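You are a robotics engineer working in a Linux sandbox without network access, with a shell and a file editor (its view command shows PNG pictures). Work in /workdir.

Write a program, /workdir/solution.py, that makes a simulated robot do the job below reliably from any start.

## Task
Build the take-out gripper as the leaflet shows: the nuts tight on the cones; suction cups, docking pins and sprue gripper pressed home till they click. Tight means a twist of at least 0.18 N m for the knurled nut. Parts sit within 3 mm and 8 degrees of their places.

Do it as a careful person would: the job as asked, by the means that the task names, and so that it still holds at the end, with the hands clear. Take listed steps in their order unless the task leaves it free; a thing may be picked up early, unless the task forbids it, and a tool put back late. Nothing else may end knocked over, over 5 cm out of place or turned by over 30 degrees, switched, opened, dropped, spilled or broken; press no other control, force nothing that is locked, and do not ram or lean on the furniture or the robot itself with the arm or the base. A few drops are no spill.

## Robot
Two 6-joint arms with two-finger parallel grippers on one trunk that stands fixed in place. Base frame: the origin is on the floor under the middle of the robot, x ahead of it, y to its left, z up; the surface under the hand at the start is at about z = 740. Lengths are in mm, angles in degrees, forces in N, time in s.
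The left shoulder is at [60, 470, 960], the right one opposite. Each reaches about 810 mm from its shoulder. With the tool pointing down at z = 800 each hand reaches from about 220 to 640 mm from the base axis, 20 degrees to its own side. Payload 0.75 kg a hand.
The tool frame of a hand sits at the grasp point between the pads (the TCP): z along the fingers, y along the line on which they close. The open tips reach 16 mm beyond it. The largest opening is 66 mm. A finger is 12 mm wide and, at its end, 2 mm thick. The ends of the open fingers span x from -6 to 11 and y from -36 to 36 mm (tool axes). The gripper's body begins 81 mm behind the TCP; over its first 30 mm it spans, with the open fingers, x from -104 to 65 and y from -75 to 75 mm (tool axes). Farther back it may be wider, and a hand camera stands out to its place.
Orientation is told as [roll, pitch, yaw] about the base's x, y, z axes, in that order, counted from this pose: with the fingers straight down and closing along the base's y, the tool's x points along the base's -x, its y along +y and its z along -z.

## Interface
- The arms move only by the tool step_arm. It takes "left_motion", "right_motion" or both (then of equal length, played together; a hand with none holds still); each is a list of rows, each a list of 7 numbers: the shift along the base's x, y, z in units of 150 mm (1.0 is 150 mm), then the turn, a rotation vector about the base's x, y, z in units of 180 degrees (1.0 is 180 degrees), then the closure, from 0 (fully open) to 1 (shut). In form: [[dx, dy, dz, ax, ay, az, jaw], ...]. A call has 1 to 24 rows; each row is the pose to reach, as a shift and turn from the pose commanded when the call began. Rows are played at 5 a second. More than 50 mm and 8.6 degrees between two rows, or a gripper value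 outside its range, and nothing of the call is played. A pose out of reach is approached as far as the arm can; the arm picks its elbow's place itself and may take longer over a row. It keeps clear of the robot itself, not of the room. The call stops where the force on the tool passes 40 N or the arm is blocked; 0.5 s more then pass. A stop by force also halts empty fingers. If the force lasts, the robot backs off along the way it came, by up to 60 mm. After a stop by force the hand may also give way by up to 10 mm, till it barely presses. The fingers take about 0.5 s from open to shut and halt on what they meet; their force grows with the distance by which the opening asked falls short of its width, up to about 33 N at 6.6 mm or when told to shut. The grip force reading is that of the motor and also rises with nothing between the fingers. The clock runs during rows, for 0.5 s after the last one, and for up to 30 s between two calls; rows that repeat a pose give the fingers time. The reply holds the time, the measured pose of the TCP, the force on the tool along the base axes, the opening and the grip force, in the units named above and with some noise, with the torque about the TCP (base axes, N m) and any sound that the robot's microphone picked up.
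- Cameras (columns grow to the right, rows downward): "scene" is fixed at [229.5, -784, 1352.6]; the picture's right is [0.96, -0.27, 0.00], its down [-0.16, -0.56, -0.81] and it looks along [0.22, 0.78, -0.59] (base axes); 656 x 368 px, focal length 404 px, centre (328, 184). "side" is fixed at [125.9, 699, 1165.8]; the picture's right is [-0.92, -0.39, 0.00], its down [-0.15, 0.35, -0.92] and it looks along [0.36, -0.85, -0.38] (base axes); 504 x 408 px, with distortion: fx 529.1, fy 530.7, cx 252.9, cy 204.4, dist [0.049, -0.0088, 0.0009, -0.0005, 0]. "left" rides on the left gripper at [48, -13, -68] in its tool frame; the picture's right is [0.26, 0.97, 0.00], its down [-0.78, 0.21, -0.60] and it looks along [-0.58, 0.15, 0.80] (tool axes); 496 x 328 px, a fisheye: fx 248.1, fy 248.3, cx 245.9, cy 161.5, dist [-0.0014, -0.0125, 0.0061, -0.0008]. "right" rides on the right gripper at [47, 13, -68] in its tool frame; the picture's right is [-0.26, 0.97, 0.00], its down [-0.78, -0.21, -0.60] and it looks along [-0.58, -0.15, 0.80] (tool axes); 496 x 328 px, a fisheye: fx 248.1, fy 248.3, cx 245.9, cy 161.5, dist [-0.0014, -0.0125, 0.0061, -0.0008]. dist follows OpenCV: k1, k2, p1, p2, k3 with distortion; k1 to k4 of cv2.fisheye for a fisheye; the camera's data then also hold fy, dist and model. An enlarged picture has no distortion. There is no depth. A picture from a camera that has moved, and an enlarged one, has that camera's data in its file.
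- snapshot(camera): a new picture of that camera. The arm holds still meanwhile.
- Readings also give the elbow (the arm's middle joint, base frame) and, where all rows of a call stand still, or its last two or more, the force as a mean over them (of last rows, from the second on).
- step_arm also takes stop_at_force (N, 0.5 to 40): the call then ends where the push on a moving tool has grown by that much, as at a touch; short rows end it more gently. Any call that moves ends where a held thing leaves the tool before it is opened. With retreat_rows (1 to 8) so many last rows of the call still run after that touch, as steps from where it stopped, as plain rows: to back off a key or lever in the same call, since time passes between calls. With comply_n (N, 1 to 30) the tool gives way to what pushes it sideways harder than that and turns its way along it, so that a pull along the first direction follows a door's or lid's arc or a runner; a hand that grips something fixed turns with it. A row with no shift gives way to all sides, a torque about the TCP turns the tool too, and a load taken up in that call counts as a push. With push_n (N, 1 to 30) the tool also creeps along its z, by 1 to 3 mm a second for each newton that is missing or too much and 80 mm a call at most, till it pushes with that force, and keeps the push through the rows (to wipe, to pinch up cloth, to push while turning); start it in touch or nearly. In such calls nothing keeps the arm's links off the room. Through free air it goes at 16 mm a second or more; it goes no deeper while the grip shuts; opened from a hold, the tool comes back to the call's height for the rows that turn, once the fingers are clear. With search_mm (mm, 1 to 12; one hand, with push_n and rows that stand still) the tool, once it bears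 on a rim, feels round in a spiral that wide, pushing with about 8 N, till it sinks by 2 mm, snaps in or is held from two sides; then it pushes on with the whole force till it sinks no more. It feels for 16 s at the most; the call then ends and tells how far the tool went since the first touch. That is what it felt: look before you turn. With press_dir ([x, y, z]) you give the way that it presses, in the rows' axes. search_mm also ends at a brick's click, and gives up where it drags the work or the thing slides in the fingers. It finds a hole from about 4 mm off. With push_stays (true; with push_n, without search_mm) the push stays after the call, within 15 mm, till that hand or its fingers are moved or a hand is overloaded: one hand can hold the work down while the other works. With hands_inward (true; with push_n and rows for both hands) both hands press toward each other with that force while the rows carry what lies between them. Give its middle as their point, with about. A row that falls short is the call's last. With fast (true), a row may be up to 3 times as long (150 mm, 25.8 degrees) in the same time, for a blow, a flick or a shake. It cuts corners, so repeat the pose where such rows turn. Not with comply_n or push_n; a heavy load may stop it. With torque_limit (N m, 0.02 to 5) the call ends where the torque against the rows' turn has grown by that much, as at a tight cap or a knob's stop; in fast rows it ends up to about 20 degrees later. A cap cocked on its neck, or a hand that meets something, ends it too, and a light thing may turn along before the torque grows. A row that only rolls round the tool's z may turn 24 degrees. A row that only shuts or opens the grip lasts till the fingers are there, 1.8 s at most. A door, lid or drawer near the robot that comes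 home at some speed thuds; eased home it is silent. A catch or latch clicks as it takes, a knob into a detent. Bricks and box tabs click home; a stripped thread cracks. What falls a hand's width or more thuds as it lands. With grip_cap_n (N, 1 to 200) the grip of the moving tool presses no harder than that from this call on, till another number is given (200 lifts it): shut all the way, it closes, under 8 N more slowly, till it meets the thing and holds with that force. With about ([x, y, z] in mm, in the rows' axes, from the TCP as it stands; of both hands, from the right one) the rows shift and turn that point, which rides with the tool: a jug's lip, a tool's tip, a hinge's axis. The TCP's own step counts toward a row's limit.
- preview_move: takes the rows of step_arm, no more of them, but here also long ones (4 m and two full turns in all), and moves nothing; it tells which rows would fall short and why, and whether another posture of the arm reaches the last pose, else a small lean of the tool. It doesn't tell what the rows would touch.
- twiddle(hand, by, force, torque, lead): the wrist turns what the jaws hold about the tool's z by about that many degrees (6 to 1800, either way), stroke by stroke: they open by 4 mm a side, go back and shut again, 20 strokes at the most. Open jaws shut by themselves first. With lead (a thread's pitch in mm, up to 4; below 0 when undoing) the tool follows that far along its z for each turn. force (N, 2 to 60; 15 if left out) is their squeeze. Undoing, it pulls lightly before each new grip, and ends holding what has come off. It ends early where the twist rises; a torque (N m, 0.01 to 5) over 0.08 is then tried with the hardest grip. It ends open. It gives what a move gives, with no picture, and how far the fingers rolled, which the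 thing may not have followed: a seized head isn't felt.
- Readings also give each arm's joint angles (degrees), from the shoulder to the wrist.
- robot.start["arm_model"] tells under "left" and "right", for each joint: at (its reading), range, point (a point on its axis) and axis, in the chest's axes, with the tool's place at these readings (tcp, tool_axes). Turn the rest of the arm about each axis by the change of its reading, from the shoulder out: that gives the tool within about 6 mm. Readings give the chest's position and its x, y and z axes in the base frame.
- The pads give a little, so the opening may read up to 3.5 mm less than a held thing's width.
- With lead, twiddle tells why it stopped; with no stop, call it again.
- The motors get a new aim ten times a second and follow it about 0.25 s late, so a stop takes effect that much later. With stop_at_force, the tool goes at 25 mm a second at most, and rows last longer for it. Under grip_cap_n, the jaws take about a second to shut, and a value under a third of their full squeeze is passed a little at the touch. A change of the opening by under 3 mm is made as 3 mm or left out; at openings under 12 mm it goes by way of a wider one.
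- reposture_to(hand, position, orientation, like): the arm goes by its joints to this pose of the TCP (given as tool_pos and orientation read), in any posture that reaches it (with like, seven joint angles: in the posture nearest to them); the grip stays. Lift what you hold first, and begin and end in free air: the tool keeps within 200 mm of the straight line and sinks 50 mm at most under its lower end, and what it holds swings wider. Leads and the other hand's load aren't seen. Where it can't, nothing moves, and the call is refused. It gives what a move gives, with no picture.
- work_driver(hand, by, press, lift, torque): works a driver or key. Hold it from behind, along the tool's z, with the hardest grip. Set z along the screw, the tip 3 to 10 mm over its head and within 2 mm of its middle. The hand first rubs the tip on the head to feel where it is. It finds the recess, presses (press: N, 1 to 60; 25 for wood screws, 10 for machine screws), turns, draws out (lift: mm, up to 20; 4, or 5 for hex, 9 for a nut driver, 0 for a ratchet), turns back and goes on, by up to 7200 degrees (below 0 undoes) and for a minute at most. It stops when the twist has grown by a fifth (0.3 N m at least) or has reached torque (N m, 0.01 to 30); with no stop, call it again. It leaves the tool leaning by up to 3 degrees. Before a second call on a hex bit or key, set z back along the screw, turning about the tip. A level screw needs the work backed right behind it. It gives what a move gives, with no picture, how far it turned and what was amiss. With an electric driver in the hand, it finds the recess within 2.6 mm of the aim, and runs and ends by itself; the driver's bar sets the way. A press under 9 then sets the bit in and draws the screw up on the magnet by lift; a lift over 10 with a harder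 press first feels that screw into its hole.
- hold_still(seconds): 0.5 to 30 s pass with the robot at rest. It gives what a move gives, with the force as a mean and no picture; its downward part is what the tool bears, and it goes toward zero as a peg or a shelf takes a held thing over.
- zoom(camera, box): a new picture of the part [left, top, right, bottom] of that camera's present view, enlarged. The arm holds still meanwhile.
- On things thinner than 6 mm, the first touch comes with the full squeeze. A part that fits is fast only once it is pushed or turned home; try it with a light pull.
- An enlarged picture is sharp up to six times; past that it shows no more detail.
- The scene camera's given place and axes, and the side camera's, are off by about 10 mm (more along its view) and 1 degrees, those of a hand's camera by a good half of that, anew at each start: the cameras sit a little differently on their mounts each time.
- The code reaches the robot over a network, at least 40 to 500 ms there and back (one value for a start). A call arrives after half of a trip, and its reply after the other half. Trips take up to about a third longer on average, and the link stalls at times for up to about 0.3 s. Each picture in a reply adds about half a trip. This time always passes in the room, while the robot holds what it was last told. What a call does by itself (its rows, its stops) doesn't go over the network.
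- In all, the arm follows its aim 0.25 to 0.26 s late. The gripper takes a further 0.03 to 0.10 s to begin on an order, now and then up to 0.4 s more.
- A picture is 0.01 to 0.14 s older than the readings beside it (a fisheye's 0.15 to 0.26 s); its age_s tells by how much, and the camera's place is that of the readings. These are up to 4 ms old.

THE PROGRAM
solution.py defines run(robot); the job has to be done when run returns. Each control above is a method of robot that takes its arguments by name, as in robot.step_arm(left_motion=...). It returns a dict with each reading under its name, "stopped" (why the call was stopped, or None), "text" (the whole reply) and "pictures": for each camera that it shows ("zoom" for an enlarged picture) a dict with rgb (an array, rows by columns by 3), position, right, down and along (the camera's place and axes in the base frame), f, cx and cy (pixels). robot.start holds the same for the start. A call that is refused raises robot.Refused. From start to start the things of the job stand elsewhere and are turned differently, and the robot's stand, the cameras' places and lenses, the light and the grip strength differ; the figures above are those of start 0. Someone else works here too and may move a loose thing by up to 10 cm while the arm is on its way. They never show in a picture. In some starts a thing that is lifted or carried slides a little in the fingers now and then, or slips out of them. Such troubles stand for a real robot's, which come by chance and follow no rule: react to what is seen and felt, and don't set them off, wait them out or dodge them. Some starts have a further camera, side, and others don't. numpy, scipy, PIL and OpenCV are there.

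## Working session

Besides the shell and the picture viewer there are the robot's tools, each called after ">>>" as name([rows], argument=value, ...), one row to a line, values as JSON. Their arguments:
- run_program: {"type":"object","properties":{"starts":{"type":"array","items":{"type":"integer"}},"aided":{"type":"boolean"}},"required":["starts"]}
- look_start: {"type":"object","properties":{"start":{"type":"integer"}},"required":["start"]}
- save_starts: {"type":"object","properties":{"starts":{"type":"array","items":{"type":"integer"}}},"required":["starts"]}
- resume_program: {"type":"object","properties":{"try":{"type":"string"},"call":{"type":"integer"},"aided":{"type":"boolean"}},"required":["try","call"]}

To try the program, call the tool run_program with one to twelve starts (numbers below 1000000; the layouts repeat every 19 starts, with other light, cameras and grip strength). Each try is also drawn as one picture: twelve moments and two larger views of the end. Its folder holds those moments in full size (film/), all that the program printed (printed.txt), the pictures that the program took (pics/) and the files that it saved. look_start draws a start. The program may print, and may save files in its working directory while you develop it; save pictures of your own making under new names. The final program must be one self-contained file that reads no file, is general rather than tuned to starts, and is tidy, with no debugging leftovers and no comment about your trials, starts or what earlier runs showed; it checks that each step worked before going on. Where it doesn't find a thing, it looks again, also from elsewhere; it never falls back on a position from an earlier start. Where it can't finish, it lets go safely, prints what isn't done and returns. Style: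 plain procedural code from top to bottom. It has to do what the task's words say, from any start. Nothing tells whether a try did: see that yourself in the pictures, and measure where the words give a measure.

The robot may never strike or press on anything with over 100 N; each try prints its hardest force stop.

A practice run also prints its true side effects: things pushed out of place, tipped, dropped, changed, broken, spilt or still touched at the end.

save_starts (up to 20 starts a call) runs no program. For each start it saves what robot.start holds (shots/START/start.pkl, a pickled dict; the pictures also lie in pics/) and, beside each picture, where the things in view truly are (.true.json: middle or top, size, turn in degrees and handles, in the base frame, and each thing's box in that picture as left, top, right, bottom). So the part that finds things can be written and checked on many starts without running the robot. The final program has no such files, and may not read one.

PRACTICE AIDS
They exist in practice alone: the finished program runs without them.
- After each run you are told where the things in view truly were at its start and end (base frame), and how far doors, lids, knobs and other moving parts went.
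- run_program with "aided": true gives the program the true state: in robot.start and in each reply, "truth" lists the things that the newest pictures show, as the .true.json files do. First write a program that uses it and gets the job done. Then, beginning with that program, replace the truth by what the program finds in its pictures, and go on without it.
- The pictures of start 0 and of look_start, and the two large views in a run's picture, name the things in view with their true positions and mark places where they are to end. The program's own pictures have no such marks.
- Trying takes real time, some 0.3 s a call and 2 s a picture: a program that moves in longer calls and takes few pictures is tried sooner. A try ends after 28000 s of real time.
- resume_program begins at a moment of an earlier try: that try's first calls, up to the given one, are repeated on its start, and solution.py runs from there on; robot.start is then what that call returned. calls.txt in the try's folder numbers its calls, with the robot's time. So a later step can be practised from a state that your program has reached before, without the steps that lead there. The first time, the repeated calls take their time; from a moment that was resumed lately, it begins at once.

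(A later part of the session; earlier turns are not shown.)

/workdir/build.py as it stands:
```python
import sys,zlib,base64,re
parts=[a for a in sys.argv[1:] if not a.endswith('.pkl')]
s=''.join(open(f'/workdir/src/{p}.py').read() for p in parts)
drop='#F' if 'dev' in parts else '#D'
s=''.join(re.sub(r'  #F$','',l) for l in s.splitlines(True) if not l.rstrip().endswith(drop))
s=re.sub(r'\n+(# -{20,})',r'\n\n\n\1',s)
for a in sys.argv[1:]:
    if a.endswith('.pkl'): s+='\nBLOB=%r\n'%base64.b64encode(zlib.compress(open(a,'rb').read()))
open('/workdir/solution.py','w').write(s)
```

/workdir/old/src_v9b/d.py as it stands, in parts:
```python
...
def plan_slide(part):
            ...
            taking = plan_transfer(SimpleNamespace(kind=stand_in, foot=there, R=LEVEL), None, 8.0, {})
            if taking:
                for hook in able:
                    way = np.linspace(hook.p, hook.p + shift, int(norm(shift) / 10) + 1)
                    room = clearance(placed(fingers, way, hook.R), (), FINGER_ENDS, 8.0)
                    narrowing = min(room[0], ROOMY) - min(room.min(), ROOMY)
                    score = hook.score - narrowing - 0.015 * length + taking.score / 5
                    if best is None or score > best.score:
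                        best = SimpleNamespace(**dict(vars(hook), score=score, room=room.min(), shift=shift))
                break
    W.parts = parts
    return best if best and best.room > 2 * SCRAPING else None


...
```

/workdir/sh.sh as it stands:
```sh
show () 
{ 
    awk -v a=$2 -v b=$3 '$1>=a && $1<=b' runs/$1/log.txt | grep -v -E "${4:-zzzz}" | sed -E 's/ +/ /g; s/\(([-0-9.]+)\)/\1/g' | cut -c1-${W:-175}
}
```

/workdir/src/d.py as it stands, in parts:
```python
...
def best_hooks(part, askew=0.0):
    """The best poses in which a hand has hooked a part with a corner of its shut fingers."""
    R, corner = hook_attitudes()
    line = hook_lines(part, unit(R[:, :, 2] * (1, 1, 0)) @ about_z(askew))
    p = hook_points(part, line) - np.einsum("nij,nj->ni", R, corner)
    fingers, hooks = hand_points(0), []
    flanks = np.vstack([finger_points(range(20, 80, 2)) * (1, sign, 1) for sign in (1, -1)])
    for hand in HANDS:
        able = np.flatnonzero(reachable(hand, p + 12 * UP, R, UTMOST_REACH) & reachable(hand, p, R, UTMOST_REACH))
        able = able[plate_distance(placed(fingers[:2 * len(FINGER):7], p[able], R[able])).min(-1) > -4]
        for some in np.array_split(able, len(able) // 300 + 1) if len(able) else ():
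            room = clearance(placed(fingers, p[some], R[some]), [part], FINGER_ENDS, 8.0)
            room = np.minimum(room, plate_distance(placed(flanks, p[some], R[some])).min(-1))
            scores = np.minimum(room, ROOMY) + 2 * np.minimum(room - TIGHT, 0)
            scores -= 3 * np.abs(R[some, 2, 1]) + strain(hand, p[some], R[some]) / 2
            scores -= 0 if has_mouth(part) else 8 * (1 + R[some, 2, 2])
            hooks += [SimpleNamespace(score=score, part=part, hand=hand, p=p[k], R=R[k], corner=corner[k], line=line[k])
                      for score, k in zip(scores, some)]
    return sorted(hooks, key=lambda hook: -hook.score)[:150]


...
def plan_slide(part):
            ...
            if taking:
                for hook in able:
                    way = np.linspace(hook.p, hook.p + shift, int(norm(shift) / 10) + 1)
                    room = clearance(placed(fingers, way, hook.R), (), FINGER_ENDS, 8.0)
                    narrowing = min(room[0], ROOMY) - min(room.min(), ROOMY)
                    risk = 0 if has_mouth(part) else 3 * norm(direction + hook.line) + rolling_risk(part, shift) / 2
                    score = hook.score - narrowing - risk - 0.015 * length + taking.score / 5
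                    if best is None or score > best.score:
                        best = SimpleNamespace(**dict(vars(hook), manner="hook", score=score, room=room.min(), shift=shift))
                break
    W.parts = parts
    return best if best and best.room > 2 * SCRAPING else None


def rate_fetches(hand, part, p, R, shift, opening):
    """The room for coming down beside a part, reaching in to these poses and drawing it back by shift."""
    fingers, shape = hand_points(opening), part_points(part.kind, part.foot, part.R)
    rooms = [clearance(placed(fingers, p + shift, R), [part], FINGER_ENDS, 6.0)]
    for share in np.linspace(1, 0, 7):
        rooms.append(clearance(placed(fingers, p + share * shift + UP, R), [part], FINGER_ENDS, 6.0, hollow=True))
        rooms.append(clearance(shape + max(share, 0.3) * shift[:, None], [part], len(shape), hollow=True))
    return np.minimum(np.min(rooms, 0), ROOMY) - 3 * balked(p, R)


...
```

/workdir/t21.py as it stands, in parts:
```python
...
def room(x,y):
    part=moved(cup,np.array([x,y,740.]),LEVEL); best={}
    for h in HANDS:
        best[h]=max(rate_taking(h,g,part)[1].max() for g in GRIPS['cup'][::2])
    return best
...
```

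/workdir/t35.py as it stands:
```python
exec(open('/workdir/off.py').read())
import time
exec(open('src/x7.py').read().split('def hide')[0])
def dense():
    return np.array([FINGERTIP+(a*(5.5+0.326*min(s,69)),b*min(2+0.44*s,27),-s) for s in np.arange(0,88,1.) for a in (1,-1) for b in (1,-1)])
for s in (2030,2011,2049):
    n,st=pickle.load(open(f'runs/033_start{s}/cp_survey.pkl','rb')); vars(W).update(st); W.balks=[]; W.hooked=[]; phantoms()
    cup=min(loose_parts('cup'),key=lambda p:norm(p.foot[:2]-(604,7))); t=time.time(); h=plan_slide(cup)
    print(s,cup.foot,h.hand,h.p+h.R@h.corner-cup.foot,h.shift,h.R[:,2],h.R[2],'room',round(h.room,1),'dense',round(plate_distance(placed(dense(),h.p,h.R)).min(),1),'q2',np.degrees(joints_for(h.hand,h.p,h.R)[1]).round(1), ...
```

```bash
cd /workdir && . ./sh.sh; W=190; for s in 2011 2030 2125 2144 2163 2182; do echo == $s; show 034_start$s 0 999 'plan |TROUBLE|in bore|slid|pinched|LOST'; done 2>&1 | head -110
```

```text
== 2011
 5 8 plate 260 319 [0.5 0.2 0.6] [-0. 0.1 -0. ]
 7 12 plate 264 296 [-0.1 -0. -0.1] [-0. -0. 0.]
 9 16 plate 269 311 [0.2 0.2 0.4] [-0.1 0. -0. ]
 11 23 plate 263 281 [-0.1 -0.2 -0.7] [ 0.1 -0.1 0. ]
 13 28 plate 227 256 [-0. -0.1 -0.3] [ 0. -0.1 0. ]
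 16 36 plate 263 291 [-0. 0.2 0.2] [-0. -0.1 0. ]
 28 64 plate 273 317 [ 0.1 0.5 -0.1] [-0.1 0. -0. ]
 30 68 plate 248 279 [-0.1 0. -0. ] [-0. -0. -0.]
 32 72 plate 271 299 [-0. 0. -0.1] [-0. -0. -0.]
 34 78 plate 268 287 [ 0.2 -0.1 0.5] [ 0. 0.1 -0. ]
 36 83 plate 223 244 [-0.3 -0.4 0. ] [ 0. -0. -0.]
 39 91 plate 284 320 [ 0. 0.1 -0.1] [-0.1 0.1 -0. ]
 48 110 new cone [542.6 214.7 751. ] [-0. -0. 1.] 0.63 ('TRUE', [543.0, 216.0, 751.0], -45.0, 0)
 48 110 new cone [588.3 365.7 751. ] [-0. -0. 1.] 0.54 ('TRUE', [590.0, 367.0, 751.0], -29.0, 0)
 48 110 new nut [383.6 118.4 747. ] [-0. 0. 1.] 0.98 ('TRUE', [384.0, 120.0, 747.0], 76.0, 0)
 48 110 new nut [595.1 286.6 747. ] [0. 0. 1.] 0.89 ('TRUE', [596.0, 288.0, 747.0], 70.0, 0)
 48 110 new cup [ 518. -180.3 753. ] [ 0. -0. 1.] 0.96 ('TRUE', [518.0, -178.0, 753.0], 1.0, 0)
 48 110 new pin [369.7 -41.9 793. ] [ 0. -0. 1.] 0.81 ('TRUE', [370.0, -40.0, 786.0], -90.0, 0)
 48 110 new cone [343.3 294.8 751. ] [ 0. -0. 1.] 0.94 ('TRUE', [344.0, 298.0, 751.0], -79.0, 0)
 48 110 new nut [404.3 242. 747. ] [-0. 0. 1.] 0.83 ('TRUE', [405.0, 244.0, 747.0], 36.0, 0)
 48 110 new cup [604. 5.4 753. ] [ 0. -0. 1.] 0.56 ('TRUE', [604.0, 7.0, 753.0], 49.0, 0)
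 48 110 new cone [609.6 155.7 751. ] [ 0. -0. 1.] 0.92 ('TRUE', [610.0, 157.0, 751.0], -164.0, 0)
 48 110 new cup [ 325.1 -223.6 753. ] [ 0. -0. 1.] 0.99 ('TRUE', [325.0, -222.0, 753.0], -168.0, 0)
 48 110 new cup [ 396.8 -262.2 753. ] [ 0. -0. 1.] 0.93 ('TRUE', [397.0, -261.0, 753.0], 11.0, 0)
 48 110 new pin [ 369.7 -101.3 793. ] [ 0. -0. 1.] 0.94 ('TRUE', [370.0, -100.0, 786.0], -90.0, 0)
 48 110 new sprue [ 595.3 -221. 775. ] [-0. 0. 1.] 0.92 ('TRUE', [595.0, -219.0, 780.0], 139.0, 0)
 48 110 new nut [522. 424.7 747. ] [ 0. -0. 1.] 1.0 ('TRUE', [521.0, 427.0, 747.0], -142.0, 0)
 48 110 CHECKPOINT survey
 53 156 inspect cup [604.1 5.1 740. ] (([ 0., -0., 0.]), 1.0, 1.1, 1.0, 0.92, 0.0) ('TRUE', [604.0, 7.0, 753.0], 49.0, 0)
 55 160 inspect cup [603.9 5.3 740. ] (([-0., -0., 0.]), 1.0, 1.0, 1.0, 0.93, 0.0) ('TRUE', [604.0, 7.0, 753.0], 49.0, 0)
 59 186 descend [-1. 1.4 1.9]
 60 188 creep [ 1. -1.4 -7.9] 5.2 [-3.3 -7. -0.4 1.6 -4.6 -1.7]
 61 189 creep [ 0.7 -0.1 -2.8] 3.1 [-3.1 -5.9 -2.2 1.4 -5.3 0.4]
 61 189 steer [ 0.6 0.4 -3.7]
 61 189 over bore err [-0.7 -0.3 5.7] F [0.6 0. 1.8] Tz -0.02 gap 0.0
 62 190 creep [ 0.6 0.4 -5.7] 3.6 [-2.9 -5.9 -2.2 2.9 -2.7 0.5]
 63 191 creep [-1. 0.5 -2.1] 1.3 [-2.6 -3.7 -5.3 3.6 1.6 -2.9]
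 64 192 creep [-1.4 0.7 -0.8] 0.2 [-0.7 -2.8 -7.5 -7.3 3.5 7.2]
 65 194 pressing err [ 1.4 -2.7 0. ] F [-4.8 -4.7 4.7] Tz -0.02 gap 0.0
 68 200 search right [601.8 -50.7 740. ] [('cup', 1)]
 71 207 new cup [598.9 -11.7 752.3] [-0. -1. 0.3] 0.89 ('TRUE', [599.0, -9.0, 752.0], 48.0, 74)
 74 223 inspect cup [599.4 0.8 748.5] (([-0.4, -0. , 0. ]), 0.83, 1.1, 1.0, 0.85, 0.0) ('TRUE', [599.0, -9.0, 752.0], 48.0, 74)
 78 238 inspect cup [599.4 0.8 748.5] (([0.6, 0.1, 0. ]), 0.87, 1.1, 1.0, 0.86, 0.0) ('TRUE', [599.0, -9.0, 752.0], 48.0, 74)
 82 256 descend [0.1 0. 0.2]
 83 257 creep [-0.1 -0. -6.2] 5.0 [ -2.3 -3.4 -10.5 1. 1.9 -0.3]
 84 258 creep [ 1.1 1.3 -1.1] 6.5 [-2.1 -8.7 -6.3 4.9 -4.3 -0.8]
 84 258 steer [1.7 1.8 1.4]
 84 258 over bore err [-1.6 -1.7 4.2] F [-8.3 -4.8 2. ] Tz 0.01 gap 0.0
 85 260 creep [ 1.7 1.8 -4.2] -0.1 [-2.2 -5.1 -7.9 4.9 -0.1 -1.5]
 86 261 creep [-1.2 -0.1 -4.3] 4.0 [-1.9 -5.4 -8.1 0.7 0. -1. ]
 87 262 pressing err [-2.4 1.3 -1.8] F [-6.6 -5.4 3.6] Tz 0.0 gap 0.0
 90 268 search right [597.4 -55. 740. ] [('cup', 1)]
 93 276 new cup [598. -42.7 753. ] [-0. 0. -1.] 0.8 ('TRUE', [599.0, -40.0, 753.0], -80.0, 180)
 96 292 inspect cup [598. -42.7 766. ] None ('TRUE', [599.0, -40.0, 753.0], -80.0, 180)
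 98 297 inspect cup [598. -42.7 766. ] (([-0. , 0.8, 0. ]), 0.69, 1.4, 1.0, 0.91, 0.0) ('TRUE', [599.0, -40.0, 753.0], -80.0, 180)
 101 307 descend [ 0.8 -0.7 3. ]
 102 308 creep [-0.8 0.7 -9. ] 2.5 [ 2.7 -3.8 -11.1 -1.1 3. 2.8]
 103 310 creep [-1.3 -1.3 -6.5] 3.6 [ 2.5 -0.8 -17.8 -5. 9.1 5.8]
 104 311 creep [-0.4 -0.6 -2.8] 5.7 [ 2.7 0.2 -24.4 -8.9 10.9 10.3]
 104 311 steer [ 1.6 0.5 -1.1]
 105 312 steer [1. 0.8 1.6]
 105 312 over bore err [-1. -0.8 3.9] F [-8.6 -5.2 1.6] Tz -0.02 gap 0.0
 106 313 creep [ 1. 0.8 -3.9] 2.2 [ 2.6 -4.4 -14.3 -3.3 -1.1 5.3]
 107 314 creep [ 0.9 -0.3 -1.7] 0.0 [ 2.6 -3.3 -15.4 -4.5 8.1 3.9]
 108 316 creep [-2.7 -0.7 -1.7] 1.1 [ 2.6 -5.4 -8.5 -1.2 1.6 0.2]
 109 317 pressing err [0.7 0.5 0.9] F [2.8 2. 4.3] Tz -0.1 gap 0.0
 112 323 search right [595.4 -99.6 740. ] [('cup', 1)]
 114 326 new cup [589.1 -70.8 753. ] [-0. 0. -1.] 0.81 ('TRUE', [589.0, -69.0, 753.0], -83.0, 180)
 117 341 inspect cup [589.1 -70.8 766. ] (([0.1, 0.9, 0. ]), 0.42, 1.4, 1.0, 0.9, 0.0) ('TRUE', [589.0, -69.0, 753.0], -83.0, 180)
 119 346 inspect cup [589.1 -70.8 766. ] (([-0.2, 0. , 0. ]), 0.88, 1.4, 1.0, 0.91, 0.0) ('TRUE', [589.0, -69.0, 753.0], -83.0, 180)
 123 362 descend [-0.4 -0.6 -0.7]
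 124 363 creep [ 0.4 0.6 -5.3] 0.7 [ -2.6 -3.1 -13.8 -0.3 2.7 1.2]
 125 364 creep [-1. -1. -4.5] 3.5 [ -2.6 1.3 -22. -0.2 9.8 4.3]
 126 365 creep [-1. 0.2 -1.1] 3.1 [ -2.3 -1.6 -18.5 0.8 4.9 3.1]
 126 365 steer [ 0.6 0.7 -2. ]
 126 365 over bore err [-0.7 -0.7 7.5] F [-4.5 -2.5 1.9] Tz -0.03 gap 0.0
 127 366 creep [ 0.6 0.7 -7.5] 6.6 [ -2.4 -3.9 -17.7 1.5 2.1 4.5]
 128 368 creep [ 1.6 0.8 -0.9] -1.3 [ -2.1 -5. -11.7 0.3 -0.7 2.7]
 129 369 creep [-0.5 -0.7 -2.3] 1.1 [ -2. -1.1 -18. -1.8 6.6 4.6]
 130 370 creep [-1.4 -0.5 -1.1] 1.4 [ -1.5 -4. -12. -1.4 3. 3.9]
 131 371 pressing err [ 0.7 -0.8 -1.5] F [-3.8 -2.4 4.6] Tz -0.12 gap 0.0
 134 377 search right [ 598.9 -117.8 740. ] [('cup', 1)]
 137 385 new cup [ 599. -122.7 753. ] [-0. 0. 1.] 0.46 ('TRUE', [600.0, -120.0, 753.0], -74.0, 180)
 141 399 inspect cup [ 594.1 -124.6 740. ] (([ 0., -0., 0.]), 0.32, 1.9, 1.0, 0.82, 0.04) ('TRUE', [600.0, -120.0, 753.0], -74.0, 180)
 141 399 OTHER REST [ 598.9 -122.2 753. ] [-0. -0. -1.] 0.88
 144 409 inspect cup [ 598.9 -122.2 766. ] (([0.1, 0.5, 0. ]), 0.69, 1.6, 1.0, 0.9, 0.0) ('TRUE', [600.0, -120.0, 753.0], -74.0, 180)
 148 440 descend [ 0.9 -0.2 0.2]
 149 442 descend [-0.2 1. -0. ]
 150 443 creep [ 0.2 -1. -12. ] 3.9 [ 2.5 -7.8 -3.9 -21.9 0.4 20.8]
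 151 444 creep [-0.5 -0.8 -8. ] 3.3 [ 2.1 -7.9 -3.1 -17.2 1.8 15.1]
 152 445 creep [-0.1 -1.4 -4.7] 2.5 [ 2.1 -6.2 -3.6 -18.8 3.5 13.6]
 153 446 creep [ 0.2 -1. -2.2] -0.9 [ 1.8 -3.5 -2.9 -18.2 4.1 6. ]
 154 448 creep [-0.7 -1.6 -3.2] -1.0 [ 1.4 -0.4 -1.7 -14.8 4.4 5.7]
 155 449 creep [-1.5 -2.2 -4.2] 0.3 [ 0.9 2.1 -2. -0. 3.4 -7.6]
 155 449 down err [1.6 1.7 3.7] F [-5. -3.1 12.3] Tz 0.45 gap 38.0
 162 468 inspect cup [ 516.7 -180.5 740. ] (([-0., -0., 0.]), 0.92, 1.8, 1.0, 0.94, 0.0) ('TRUE', [518.0, -178.0, 753.0], 1.0, 0)
 164 471 descend [-0.1 0. -0.6]
 165 472 descend [-1.7 0.1 -0.7]
 166 474 creep [ 1.7 -0.1 -11.3] 4.6 [-2.8 -6. -4.1 -3.2 -7. -1.1]
 167 475 creep [ 2.1 0.7 -6.7] 2.1 [-2.8 -4. -5. 0.7 -2.2 -1. ]
 168 476 creep [-1.4 -0.1 -4.7] 3.7 [-2.7 -3.9 -5.5 3.2 2.7 -1.5]
 169 477 creep [-2. -0.3 -1. ] 2.2 [-2.4 -4.6 -6. 3.2 2.5 -2.1]
 169 477 down err [ 0.1 -0.5 -1.2] F [0.9 0.5 1.3] Tz 0.04 gap 38.0
 170 479 shut err [-0.3 -0.1 -1.5] F [-0.4 0.2 1.1] Tz -0.03 gap 21.4
 173 482 inhand cup [ 5.8 -0. 24.1] (([ 0.3, -0.1, 0.6]), ([1.5, 0.1, 6.8]), 0.88, 64) [247.5 307. ]
 175 488 plate 161 168 [-0.4 0.3 -0.3] [-0. -0.1 -0. ]
 175 488 inhand cup [ 6.1 -0.1 24.7] (([0. , 0. , 0.1]), ([1.5, 0.5, 4.7]), 0.83, 60) [248. 307.5]
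 176 490 descend [-2.1 0.8 0.4]
 177 491 creep [ 2.1 -0.8 -8.4] 4.7 [-2.3 -6.6 -3.6 -1.9 -0.8 -2.5]
```

```bash
cd /workdir && cat sh.sh; . ./sh.sh; W=200; for s in 2011 2030 2125 2144 2163 2182; do echo == $s; show 034_start$s 49 999 'XXXX' | grep -E ' plan |TROUBLE|new cup|LOST' ; done 2>&1 | head -90
```

```text
show () 
{ 
    awk -v a=$2 -v b=$3 '$1>=a && $1<=b' runs/$1/log.txt | grep -v -E "${4:-zzzz}" | sed -E 's/ +/ /g; s/\(([-0-9.]+)\)/\1/g' | cut -c1-${W:-175}
}
== 2011
 71 207 new cup [598.9 -11.7 752.3] [-0. -1. 0.3] 0.89 ('TRUE', [599.0, -9.0, 752.0], 48.0, 74)
 71 207 plan cup [599.4 0.8 748.5] [-0. -1. 0.3] [42. 43.5 46. ] right score -10.7 hook z [ 0.3 0.6 -0.8] (([ -0., -55., 0.]), 0.9)
 93 276 new cup [598. -42.7 753. ] [-0. 0. -1.] 0.8 ('TRUE', [599.0, -40.0, 753.0], -80.0, 180)
 93 276 plan cup [598. -42.7 766. ] [-0. 0. -1.] [42. 43.5 46. ] right score -14.7 hook z [ 0.2 0.6 -0.8] (([ -0., -55., 0.]), 0.2)
 114 326 new cup [589.1 -70.8 753. ] [-0. 0. -1.] 0.81 ('TRUE', [589.0, -69.0, 753.0], -83.0, 180)
 114 326 plan cup [589.1 -70.8 766. ] [-0. 0. -1.] [42. 43.5 46. ] right score -16.3 hook z [ 0.1 0.6 -0.8] (([ 14.2, -53.1, 0. ]), -1.4)
 137 385 new cup [ 599. -122.7 753. ] [-0. 0. 1.] 0.46 ('TRUE', [600.0, -120.0, 753.0], -74.0, 180)
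 137 385 plan cup [ 599. -122.7 740. ] [-0. 0. 1.] [-42. -43.5 46. ] right score -1.7 carry z [ 0.3 0.2 -0.9] (([-42. , -43.5, 46. ]), ([0., 0., 1.]))
 156 450 TROUBLE the right fingers met something on their way down
 159 454 plan cup [ 517. -180.5 740. ] [ 0. -0. 1.] [-42. -43.5 46. ] right score -1.4 carry z [ 0.2 0.1 -1. ] (([-42. , -43.5, 46. ]), ([0., 0., 1.]))
== 2030
 71 190 new cup [599. -10.6 752.3] [-0. -1. 0.3] 0.87 ('TRUE', [599.0, -9.0, 752.0], 51.0, 74)
 71 190 plan cup [599.2 1.8 748.5] [-0. -1. 0.3] [42. 43.5 46. ] right score -10.9 hook z [ 0.3 0.6 -0.8] (([ -0., -55., 0.]), 1.1)
 97 259 new cup [599.8 -41.3 753. ] [-0. 0. -1.] 0.71 ('TRUE', [600.0, -39.0, 753.0], -77.0, 180)
 97 259 plan cup [599.8 -41.3 766. ] [-0. 0. -1.] [42. 43.5 46. ] right score -12.3 hook z [ 0.2 0.6 -0.8] (([ -0., -55., 0.]), 1.3)
 117 304 new cup [596. -90.6 753. ] [-0. 0. 1.] 0.42 ('TRUE', [598.0, -87.0, 753.0], -77.0, 180)
 117 304 plan cup [596. -90.6 740. ] [-0. 0. 1.] [-42. -43.5 46. ] right score -10.0 carry z [ 0.2 0.3 -0.9] (([-42. , -43.5, 46. ]), ([0., 0., 1.]))
 160 404 plan cup [ 517.3 -179.9 740. ] [ 0. -0. 1.] [-42. -43.5 46. ] right score -1.4 carry z [ 0.2 0.1 -1. ] (([-42. , -43.5, 46. ]), ([0., 0., 1.]))
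== 2125
 73 211 new cup [599.4 -10.2 752.3] [-0. -1. 0.3] 0.89 ('TRUE', [600.0, -9.0, 752.0], 50.0, 74)
 73 211 plan cup [599.6 2.3 748.5] [-0. -1. 0.3] [42. 43.5 46. ] right score -8.6 hook z [ 0.3 0.6 -0.8] (([ -0., -55., 0.]), 1.7)
 89 259 new cup [616. -55. 753.] [ 0. 0. -1.] 0.68 ('TRUE', [616.0, -54.0, 753.0], -47.0, 180)
 89 259 plan cup [616. -55. 766.] [ 0. 0. -1.] [42. 43.5 46. ] right score -1.9 hook z [ 0.5 0.4 -0.8] (([-27.5, -47.6, 0. ]), 3.8)
 109 321 new cup [591.3 -98.2 753. ] [ 0. -0. 1.] 0.42 ('TRUE', [593.0, -97.0, 753.0], -49.0, 180)
 109 321 plan cup [591.3 -98.2 740. ] [ 0. -0. 1.] [ 42. -43.5 46. ] right score -6.9 carry z [ 0.1 0.4 -0.9] (([ 42. , -43.5, 46. ]), ([0., 0., 1.]))
 116 354 plan cup [592.6 -98. 766. ] [-0. -0. -1.] [ 42. -43.5 46. ] right score 0.9 pinch z [ 0.3 0.4 -0.9] (([-33.6, -49.7, 0. ]), -1.9)
 136 422 new cup [ 561.8 -145.2 753. ] [ 0. 0. -1.] 0.79 ('TRUE', [562.0, -144.0, 753.0], -49.0, 180)
 136 422 plan cup [ 516.9 -180. 740. ] [0. 0. 1.] [-42. -43.5 46. ] right score -1.4 carry z [ 0.2 0.1 -1. ] (([-42. , -43.5, 46. ]), ([0., 0., 1.]))
== 2144
 72 215 new cup [608.9 -10. 752.3] [ 0.2 -0.9 0.3] 0.96 ('TRUE', [609.0, -7.0, 752.0], 23.0, 73)
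 72 215 plan cup [605.8 2. 748.5] [ 0.2 -0.9 0.3] [42. 43.5 46. ] right score -3.8 hook z [ 0.3 0.6 -0.7] (([ 14.2, -53.1, 0. ]), 3.8)
 92 278 new cup [640.3 -62.1 753. ] [-0. -0. -1.] 0.79 ('TRUE', [640.0, -60.0, 753.0], -19.0, 180)
 92 278 plan cup [640.3 -62.1 766. ] [-0. -0. -1.] [42. 43.5 46. ] right score -21.5 carry z [ 0.4 0.6 -0.7] (([-150. , 120. , -41.5]), ([0. , 1. , 0.3]))
 107 333 TROUBLE the cup can't be brought to its place as it is held
 115 352 TROUBLE the cup can't be brought to its place as it is held
 122 373 TROUBLE the cup can't be brought to its place as it is held
 143 427 new cup [639.5 -57.5 753. ] [-0. -0. -1.] 0.72 ('TRUE', [639.0, -55.0, 753.0], -9.0, 180)
 143 427 plan cup [639.5 -57.5 766. ] [-0. -0. -1.] [42. 43.5 46. ] right score 4.9 hook z [ 0.4 0.5 -0.7] (([-38.9, -38.9, 0. ]), 10.0)
 163 482 new cup [ 599.9 -100.2 753. ] [-0. -0. 1.] 0.42 ('TRUE', [603.0, -97.0, 753.0], -16.0, 180)
 163 482 plan cup [ 599.9 -100.2 740. ] [-0. -0. 1.] [-42. 43.5 46. ] right score -7.1 carry z [ 0.2 0.6 -0.8] (([-42. , 43.5, 46. ]), ([0., 0., 1.]))
 174 525 plan cup [602.7 -99.2 766. ] [ 0. 0. -1.] [-42. 43.5 46. ] right score 2.1 pinch z [ 0.3 0.3 -0.9] (([-34.5, -28.9, 0. ]), -2.4)
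 190 574 new cup [ 566.4 -128.8 753. ] [-0. -0. -1.] 0.78 ('TRUE', [567.0, -126.0, 753.0], -15.0, 180)
 190 574 plan cup [ 517.2 -180.8 740. ] [ 0. -0. 1.] [-42. -43.5 46. ] right score -1.4 carry z [ 0.2 0.1 -1. ] (([-42. , -43.5, 46. ]), ([0., 0., 1.]))
== 2163
 70 197 new cup [599.8 -11.5 752.3] [ 0. -1. 0.3] 0.88 ('TRUE', [600.0, -10.0, 752.0], 51.0, 74)
 70 197 plan cup [599.8 1. 748.5] [ 0. -1. 0.3] [42. 43.5 46. ] right score -9.7 hook z [ 0.3 0.6 -0.8] (([ -0., -55., 0.]), 1.2)
 90 251 new cup [600.1 -41.6 753. ] [-0. -0. -1.] 0.81 ('TRUE', [600.0, -41.0, 753.0], -77.0, 180)
 90 251 plan cup [600.1 -41.6 766. ] [-0. -0. -1.] [42. 43.5 46. ] right score -12.9 hook z [ 0.2 0.6 -0.8] (([ -0., -55., 0.]), 1.1)
 107 288 new cup [598.9 -92.4 752.3] [-0. 1. 0.3] 0.75 ('TRUE', [598.0, -91.0, 752.0], 128.0, 74)
 107 288 plan cup [ 599. -104.8 748.5] [-0. 1. 0.3] [42. 43.5 46. ] right score 2.0 pinch z [ 0.1 0.4 -0.9] (([-13.9, -42.8, 0. ]), -1.3)
 123 326 new cup [ 586. -136.9 752.3] [0. 1. 0.3] 0.85 ('TRUE', [585.0, -135.0, 752.0], 126.0, 74)
 123 326 plan cup [ 518.1 -179.5 740. ] [-0. 0. 1.] [-42. -43.5 46. ] right score -1.4 carry z [ 0.2 0.1 -1. ] (([-42. , -43.5, 46. ]), ([0., 0., 1.]))
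== 2182
 73 195 new cup [599.2 -11.1 752.3] [-0. -1. 0.3] 0.94 ('TRUE', [599.0, -9.0, 752.0], 50.0, 74)
 73 195 plan cup [599.3 1.3 748.5] [-0. -1. 0.3] [42. 43.5 46. ] right score -12.0 hook z [ 0.3 0.6 -0.8] (([ -0., -55., 0.]), 0.4)
 93 247 new cup [598.8 -40.8 753. ] [-0. -0. -1.] 0.84 ('TRUE', [598.0, -39.0, 753.0], -78.0, 180)
 93 247 plan cup [598.8 -40.8 766. ] [-0. -0. -1.] [42. 43.5 46. ] right score -15.6 hook z [ 0.2 0.6 -0.8] (([ -0., -55., 0.]), 0.1)
 110 286 new cup [599.2 -92.1 752.3] [0. 1. 0.3] 0.84 ('TRUE', [599.0, -90.0, 752.0], 128.0, 74)
 110 286 plan cup [ 599. -104.5 748.5] [0. 1. 0.3] [42. 43.5 46. ] right score 1.2 pinch z [ 0.1 0.4 -0.9] (([-13.9, -42.8, 0. ]), -2.1)
 125 319 new cup [ 586.6 -136.9 752.3] [0.1 1. 0.3] 0.8 ('TRUE', [586.0, -135.0, 752.0], 125.0, 74)
 125 319 plan cup [ 518.1 -180.6 740. ] [0. 0. 1.] [-42. -43.5 46. ] right score -1.4 carry z [ 0.2 0.1 -1. ] (([-42. , -43.5, 46. ]), ([0., 0., 1.]))
```

```bash
cd /workdir && python3 build.py a b b2 c d e f && python3 chk.py | grep -v shadow; wc -l solution.py; awk 'length>120{print FILENAME": "FNR": "length}' solution.py; grep -n -E "#D|#F|log\(|say\(|shot\(|truth|dbg|pickle|open\(|checkpoint|ONLY|BLOB" solution.py; sed -n 1,45p solution.py
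```

```text
unused top ['run']
unused in rate_fetches {'hand'}
attrs never read set()
lines 2386 longest [124, 120, 120, 120, 120, 119, 119, 119] over120 1
[]
2386 solution.py
solution.py: 1579: 124
445:    u, v = np.log(x[:, 0] / x[:, 1]), np.log(x[:, 1] / x[:, 2])
458:    u = np.log(soft[..., 0] / soft[..., 1]) - np.log(table[0] / table[1])
459:    v = np.log(soft[..., 1] / soft[..., 2]) - np.log(table[1] / table[2])
512:        colour = np.log(sample(view.rgb, points) + 12)
788:    light = cv2.GaussianBlur(np.log(view.light), (0, 0), 0.5 * scale)
903:    colour, length = np.log(view.rgb + 15), BULK[fit.kind][1]
1009:    colour = cv2.GaussianBlur(np.log(view.rgb + 15), (0, 0), 0.8)
"""Builds the take-out gripper: cones, knurled nuts, sprue gripper, suction cups, docking pins.

Lengths are in mm and angles in radians.  Poses are true poses in the base frame: the arms'
readings are corrected by a model that is fitted to pictures of the base plate as the work goes on.
"""
from types import SimpleNamespace

import cv2
import numpy as np
from scipy.optimize import linear_sum_assignment
from scipy.spatial.transform import Rotation

rad = np.radians
UP = np.array([0.0, 0.0, 1.0])
HANDS = ("left", "right")

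# The arms.
SHOULDER = {"left": np.array([60.0, 470.0, 960.0]), "right": np.array([60.0, -470.0, 960.0])}
UPPER_ARM, FOREARM, HAND_LENGTH, ELBOW_BEND = 305.94, 300.0, 199.7, np.arctan2(60, 300)
REACH, UTMOST_REACH = 593.0, 599.0
JOINT_LOW = rad([-170, -95, 15, -150, 12, -168])
JOINT_HIGH = rad([170, 70, 170, 150, 118, 168])
PLAY = rad([0.26, 0.18, 0.40, 0.09, 0.09, 0.28])      # how far friction lets each joint trail its command
PLAY_SPREAD = rad([0.05, 0.12, 0.08, 0.04, 0.04, 0.06])
DEAD_BAND = rad([0.025, 0.025, 0.03, 0.08, 0.06, 0.15])
STIFFNESS = np.array([90.0, 260.0, 230.0, 25.0, 80.0, 10.0])      # N m per radian
WRIST = np.array([0, 0, 0, 1, 1, 0])      # the joints that swing the tool
FULL_OPENING = 66.0

# Spread of the error model: joint offsets, sag, camera mount (shift, turn), shoulder shift.
ARM_SPREAD = np.r_[[rad(2.5)] * 6, [rad(0.1)] * 2, [6.0] * 3, [rad(0.7)] * 3, [3.0] * 3]

W = SimpleNamespace()       # all that is known about the robot and the work


class Trouble(Exception):
    """A step did not work."""


# ---------------------------------------------------------------- geometry

def unit(v):
    return v / np.maximum(np.linalg.norm(v, axis=-1, keepdims=True), 1e-9)
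```

```bash
cd /workdir && python3 - <<'E'
s=open('src/d.py').read()
a="""                        best = SimpleNamespace(**dict(vars(hook), manner="hook", score=score, room=room.min(), shift=shift))
"""
b="""                        best = SimpleNamespace(**dict(vars(hook), score=score, room=room.min(), shift=shift))
"""
assert a in s; s=s.replace(a,b)
a="""            hooks += [SimpleNamespace(score=score, part=part, hand=hand, p=p[k], R=R[k], corner=corner[k], line=line[k])
                      for score, k in zip(scores, some)]
"""
b="""            hooks += [SimpleNamespace(score=score, manner="hook", part=part, hand=hand, p=p[k], R=R[k],
                                      corner=corner[k], line=line[k]) for score, k in zip(scores, some)]
"""
assert a in s; s=s.replace(a,b)
s=s.replace("def rate_fetches(hand, part,","def rate_fetches(part,").replace("rate_fetches(hand, part,","rate_fetches(part,")
open('src/d.py','w').write(s)
E
python3 build.py a b b2 c d e dev f x7; python3 t35.py; python3 t33.py; python3 build.py a b b2 c d e f && python3 chk.py | grep -v shadow
```

```text
2030 [604.6   5.4 740. ] right [  0.9 -10.   24.5] [ -0. -55.   0.] [ 0.3  0.6 -0.7] [-0.6  0.3 -0.7] room 1.4 dense 0.7 q2 67.7 585.0 8.8s
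2011 [603.9   5.3 740. ] right [  0.9 -10.   24.5] [ -0. -55.   0.] [ 0.3  0.6 -0.7] [-0.6  0.3 -0.7] room 1.0 dense 0.4 q2 67.7 585.0 10.5s
2049 [605.1   6.6 740. ] right [  0.9 -10.   24.5] [ -0. -55.   0.] [ 0.3  0.6 -0.7] [-0.6  0.3 -0.7] room 1.3 dense 0.7 q2 68.3 586.0 7.5s
[505.6  37.8 789.7   0. ] [664.1 -76.2   0.1] [('cup', array([ 518., -181.,  740.])), ('pin', array([370., -42., 745.])), ('cup', array([605.,   5., 740.])), ('cup', array([ 325., -224.,  740.])), ('cup', array([ 397., -262.,  740.])), ('pin', array([ 370., -101.,  745.]))]
1023 True ('right', np.float64(1.3), 38.0, array([ -2., -45.,   0.]), array([ 0. ,  0.6, -0.8]), np.float64(0.57)) 1.1s | ('pinch', 'right', array([ -1.6, -45. ,   0. ]), np.float64(1.2696118343764091)) 2.2s
1004 -60 True None 0.0s | None 5.8s
1004 -90 True None 0.0s | None 1.7s
1004 -120 True None 0.0s | None 4.4s
toppled -70 False None 0.0s | ('hook', 'right', array([ 14.2, -53.1,   0. ]), np.float64(-1.1807485998335778)) 3.9s
toppled -90 False None 0.0s | ('hook', 'right', array([ -0., -55.,   0.]), np.float64(0.6761302731013075)) 2.5s
toppled -110 False None 0.0s | ('hook', 'right', array([ -0., -55.,   0.]), np.float64(0.7486767757875477)) 1.6s
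toppled -130 False None 0.0s | ('hook', 'right', array([ -0., -55.,   0.]), np.float64(1.084612129902652)) 2.3s
face -60 False None 0.0s | ('hook', 'right', array([ -0., -55.,   0.]), np.float64(0.5915507732977403)) 1.6s
face -80 False None 0.1s | ('hook', 'right', array([ -0., -55.,   0.]), np.float64(3.3588116128552157)) 2.3s
face -100 False None 0.4s | ('hook', 'right', array([ -0., -55.,   0.]), np.float64(5.443205047559959)) 3.5s
orig False None 0.0s | ('hook', 'right', array([ -0., -55.,   0.]), np.float64(1.1507978453046235)) 9.0s
unused top ['run']
attrs never read set()
lines 2386 longest [120, 120, 120, 119, 119, 119, 119, 119] over120 0
[]
```

```bash
cd /workdir && sed -n 1,160p src/e.py
```

```text
# ---------------------------------------------------------------- looking about

SIGHT = unit(np.array([0.0, -0.25, 1.0]))       # in the camera's axes, a little above the fingers

# Viewpoints as swing, tilt, flip, distance; and points of the table, for the left arm, as x, y, swing.
CALIBRATION = [(-15, 0, 0, 380), (0, 5, 0, 230), (50, 15, 0, 190), (-50, 25, 0, 190), (0, 35, 0, 170), (45, 30, 1, 200)]
SURVEY = [(290, 110, 0), (570, 110, 20), (570, 350, 0), (320, 350, 0)]


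def side(hand):
    return np.sign(SHOULDER[hand][1])


def viewpoint(hand, target, swing, tilt, flip, distance, lowest=0.0):
    """A free tool pose whose camera looks at the target, or None."""
    arm = W.arm[hand]
    R = attitude(bearing(hand, target) - side(hand) * rad(swing), rad(tilt), flip)
    p = target - distance * (R @ arm.mount_R @ SIGHT) - R @ arm.mount_p
    for lift in range(0, 150, 10):
        there = within_reach(hand, p + lift * UP, R)
        if there[2] > lowest and clearance(placed(hand_points(FULL_OPENING), there, R)) > 22:
            return (there, R) if reachable(hand, there, R) else None
    return None


def in_sight(hand, p, R, points):
    """The share of the points that the hand's camera would see from a pose."""
    arm = W.arm[hand]
    eye = p + R @ arm.mount_p
    rays = points[:, None] + (eye - points)[:, None] * np.linspace(0.01, 1, 40)[None, :, None]
    deck = box_distance(rays, DECK_CENTRE, LEVEL, DECK_HALF)
    room = np.min([plate_distance(rays, True), leaflet_distance(rays) + 5, deck + 10], 0)
    return ((room.min(1) > 0) & (unit(points - eye) @ (R @ arm.mount_R @ SIGHT) > np.cos(rad(27)))).mean()


def viewpoints(hand, points, distance):
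    """Poses from which the points can be seen, the best first."""
    target, rated = points.mean(0), []
    for swing in (0, 30, -30, 60, -60, 90, -90):
        for tilt, flip in ((0, 0), (15, 0), (30, 0), (15, 1), (30, 1), (42, 1)):
            pose = viewpoint(hand, target, swing, tilt, flip, distance)
            if pose:
                ray = pose[0] + pose[1] @ W.arm[hand].mount_p - target
                score = in_sight(hand, *pose, points) + 0.3 * unit(ray)[2] - norm(ray) / 700 - abs(swing) / 2000
                rated.append((score, pose))
    return [pose for _, pose in sorted(rated, key=lambda entry: -entry[0])]


def look_from(hand, pose):
    travel(hand, *pose, rest=2)
    return look(hand)


def find_plate(hand):
    """Sight the plate from high up, trying other aims till it is found."""
    guess = W.plate[:3].copy()
    for dx, dy in ((0, 0), (-70, 0), (70, 0), (0, 100), (0, -100), (-70, 100), (-70, -100), (70, 100), (70, -100)):
        pose = viewpoint(hand, guess + (dx, dy, 0), *CALIBRATION[0], lowest=870)
        if pose and sight_plate(look_from(hand, pose), 70 if W.sightings else 180):
            return
    raise Trouble("the base plate was not found")


def calibrate(hand):
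    """Fit an arm's error model to views of the plate, then look over its side of the table."""
    use(hand)
    find_plate(hand)
    W.leaflet = np.array([W.plate[0] + 150, W.plate[1], 0.0])
    pictures, sighted = [], 0
    for settings in CALIBRATION[1:] * 2:
        pose = viewpoint(hand, W.plate[:3], *settings, lowest=870)
        if pose and sighted < len(CALIBRATION) - 1:
            view = look_from(hand, pose)
            sighted += bool(sight_plate(view, 60 if sighted < 3 else 0) or sight_plate(view, 60))
            pictures.append((hand, view.picture))
    if sighted < 3:
        raise Trouble(f"the {hand} camera could not make out the base plate")
    for x, y, swing in SURVEY:
        pose = viewpoint(hand, np.array([x, side(hand) * y, TABLE_Z]), swing, 0, 0, 290, lowest=870)
        if pose:
            pictures.append((hand, look_from(hand, pose).picture))
    return pictures


def survey():
    pictures = calibrate("right") + calibrate("left")
    find_leaflet(make_view(*entry) for entry in pictures)
    for entry in pictures:
        notice(make_view(*entry))
    search(list(SHAPES))


def search(kinds):
    """Look round the plate and then over the table till no part of these kinds is missing."""
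    near = [on_plate(np.array([x, y, TABLE_Z - PLATE_Z])) for x, y in
            ((100, 70), (100, -70), (0, 160), (0, -160), (-105, 70), (-105, -70), (130, 200), (130, -200),
             (0, 110), (0, -110))]
    far = [np.array([x, y, TABLE_Z]) for y in (250, -250, 430, -430) for x in (270, 450, 630)]
    last = [W.last_seen[kind] for kind in kinds if kind in W.last_seen]
    targets = near + far
    if last:
        targets = last + [on_plate(0 * UP)] + sorted(targets, key=lambda p: norm(p - last[0]))
    for target in targets:
        if all(missing(kind) <= 0 for kind in kinds):
            break
        hand = "left" if target[1] > 0 else "right"
        log('search', hand, target, [(k, missing(k)) for k in kinds])  #D
        use(hand)
        for pose in viewpoints(hand, circle(target + 10 * UP, 20.0, 12)[0], 240)[3 * W.vain_searches:][:1]:
            notice(look_from(hand, pose))
    W.vain_searches = W.vain_searches + 1 if any(missing(kind) > 0 for kind in kinds) else 0


def other_rest(view, part, fit):
    """A way of resting that explains the picture of a part much better than its fit does, or None."""
    if fit and fit.share > 0.7:
        return None
    middle, floor = middle_point(part), TABLE_Z if floor_of(part) < RACK_FLOOR + 5 else W.plate[2]
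    others = [other for other in loose_parts(part.kind) if other is not part]
    for ray in blobs(view, part.kind, floor):
        point = on_ray(view, ray, middle[2])
        if norm(point - middle) < min([45] + [norm(point - middle_point(other)) for other in others]):
            other = part_on_ray(view, part.kind, ray, floor, True)
            if other and other.share > (fit.share + 0.15 if fit else 0.45):
                return other
    return None


def inspect(hand, part, hover):
    """Find a loose part exactly, from where the hand waits over it if it can be seen from there."""
    poses = [hover] if in_sight(hand, *hover, part_points(part.kind, part.foot, part.R)) > 0.85 else []
    for attempt in range(4):
        poses = poses or viewpoints(hand, part_points(part.kind, part.foot, part.R), 140)[attempt // 2:8:4]
        if not poses:
            break
        view = look_from(hand, poses.pop(0))
        notice(view)
        if not any(other is part for other in W.parts):
            break
        view = open_view(view, part.kind, floor_of(part), part)
        fit = fit_resting(view, part.kind, part.foot, part.R, 6)
        other = other_rest(view, part, fit)
        log('   inspect', part.kind, part.foot, fit and (fit.foot - part.foot, round(fit.share, 2), round(fit.scale, 1), round(fit.like.seen, 2), round(fit.like.inside, 2), round(fit.like.rim, 2)), truth(part))  #D
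        if other:
            log('   OTHER REST', middle_point(other), other.R[:, 2], round(other.share, 2))  #D
            part.foot, part.R, part.turn_known = other.foot, other.R, False
        elif fit and fit.scale > (1.2 if attempt == 0 else 0.9) and (fit.share > 0.45 or part.kind == "pin"):
            part.foot, part.R, part.turn_known = fit.foot, fit.R, False
            if part.kind != "sprue" or has_fallen(part):
                return
            angle, mark = jaw_turn(view, part.foot, LEVEL)
            log('   jaws', np.degrees(angle), mark)  #D
            part.R, part.turn_known = about_z(angle), mark is not None
            if part.turn_known or attempt >= 2:
                return
    forget(part)
    raise Trouble(f"a {part.kind} was not where it had been seen")
```

```bash
cd /workdir && cp solution.py old/final_v10.py && rm -rf old/src_v10 && cp -r src old/src_v10 && python3 -c "import ast;ast.parse(open('solution.py').read());print('ok')" && tail -22 solution.py
```

```text
ok
    arm = W.arm[hand]
    arm.failures = 3
    try:
        persist(lambda: put_away(hand) if arm.held else park(hand), lambda: parked(hand) and not arm.held, 3)
    except Trouble as trouble:
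        print(f"The {hand} hand could not be withdrawn: {trouble}.")


def run(robot):
    begin(robot)
    try:
        persist(survey, lambda: W.parts, 2)
        for kind in STEPS:
            W.vain_searches = 0
            persist(lambda: work_on(kind), lambda: not undone(kind), 12)
    except Trouble as trouble:
        print(f"Stopped: {trouble}.")
    W.vain_searches = 0
    for hand in sorted(HANDS, key=lambda hand: not W.arm[hand].held):
        withdraw(hand)
    left = [f"{undone(kind)} {name}" for kind, name in STEPS.items() if undone(kind)]
    print("Not done: " + ", ".join(left) + "." if left else "The take-out gripper is built.")
```

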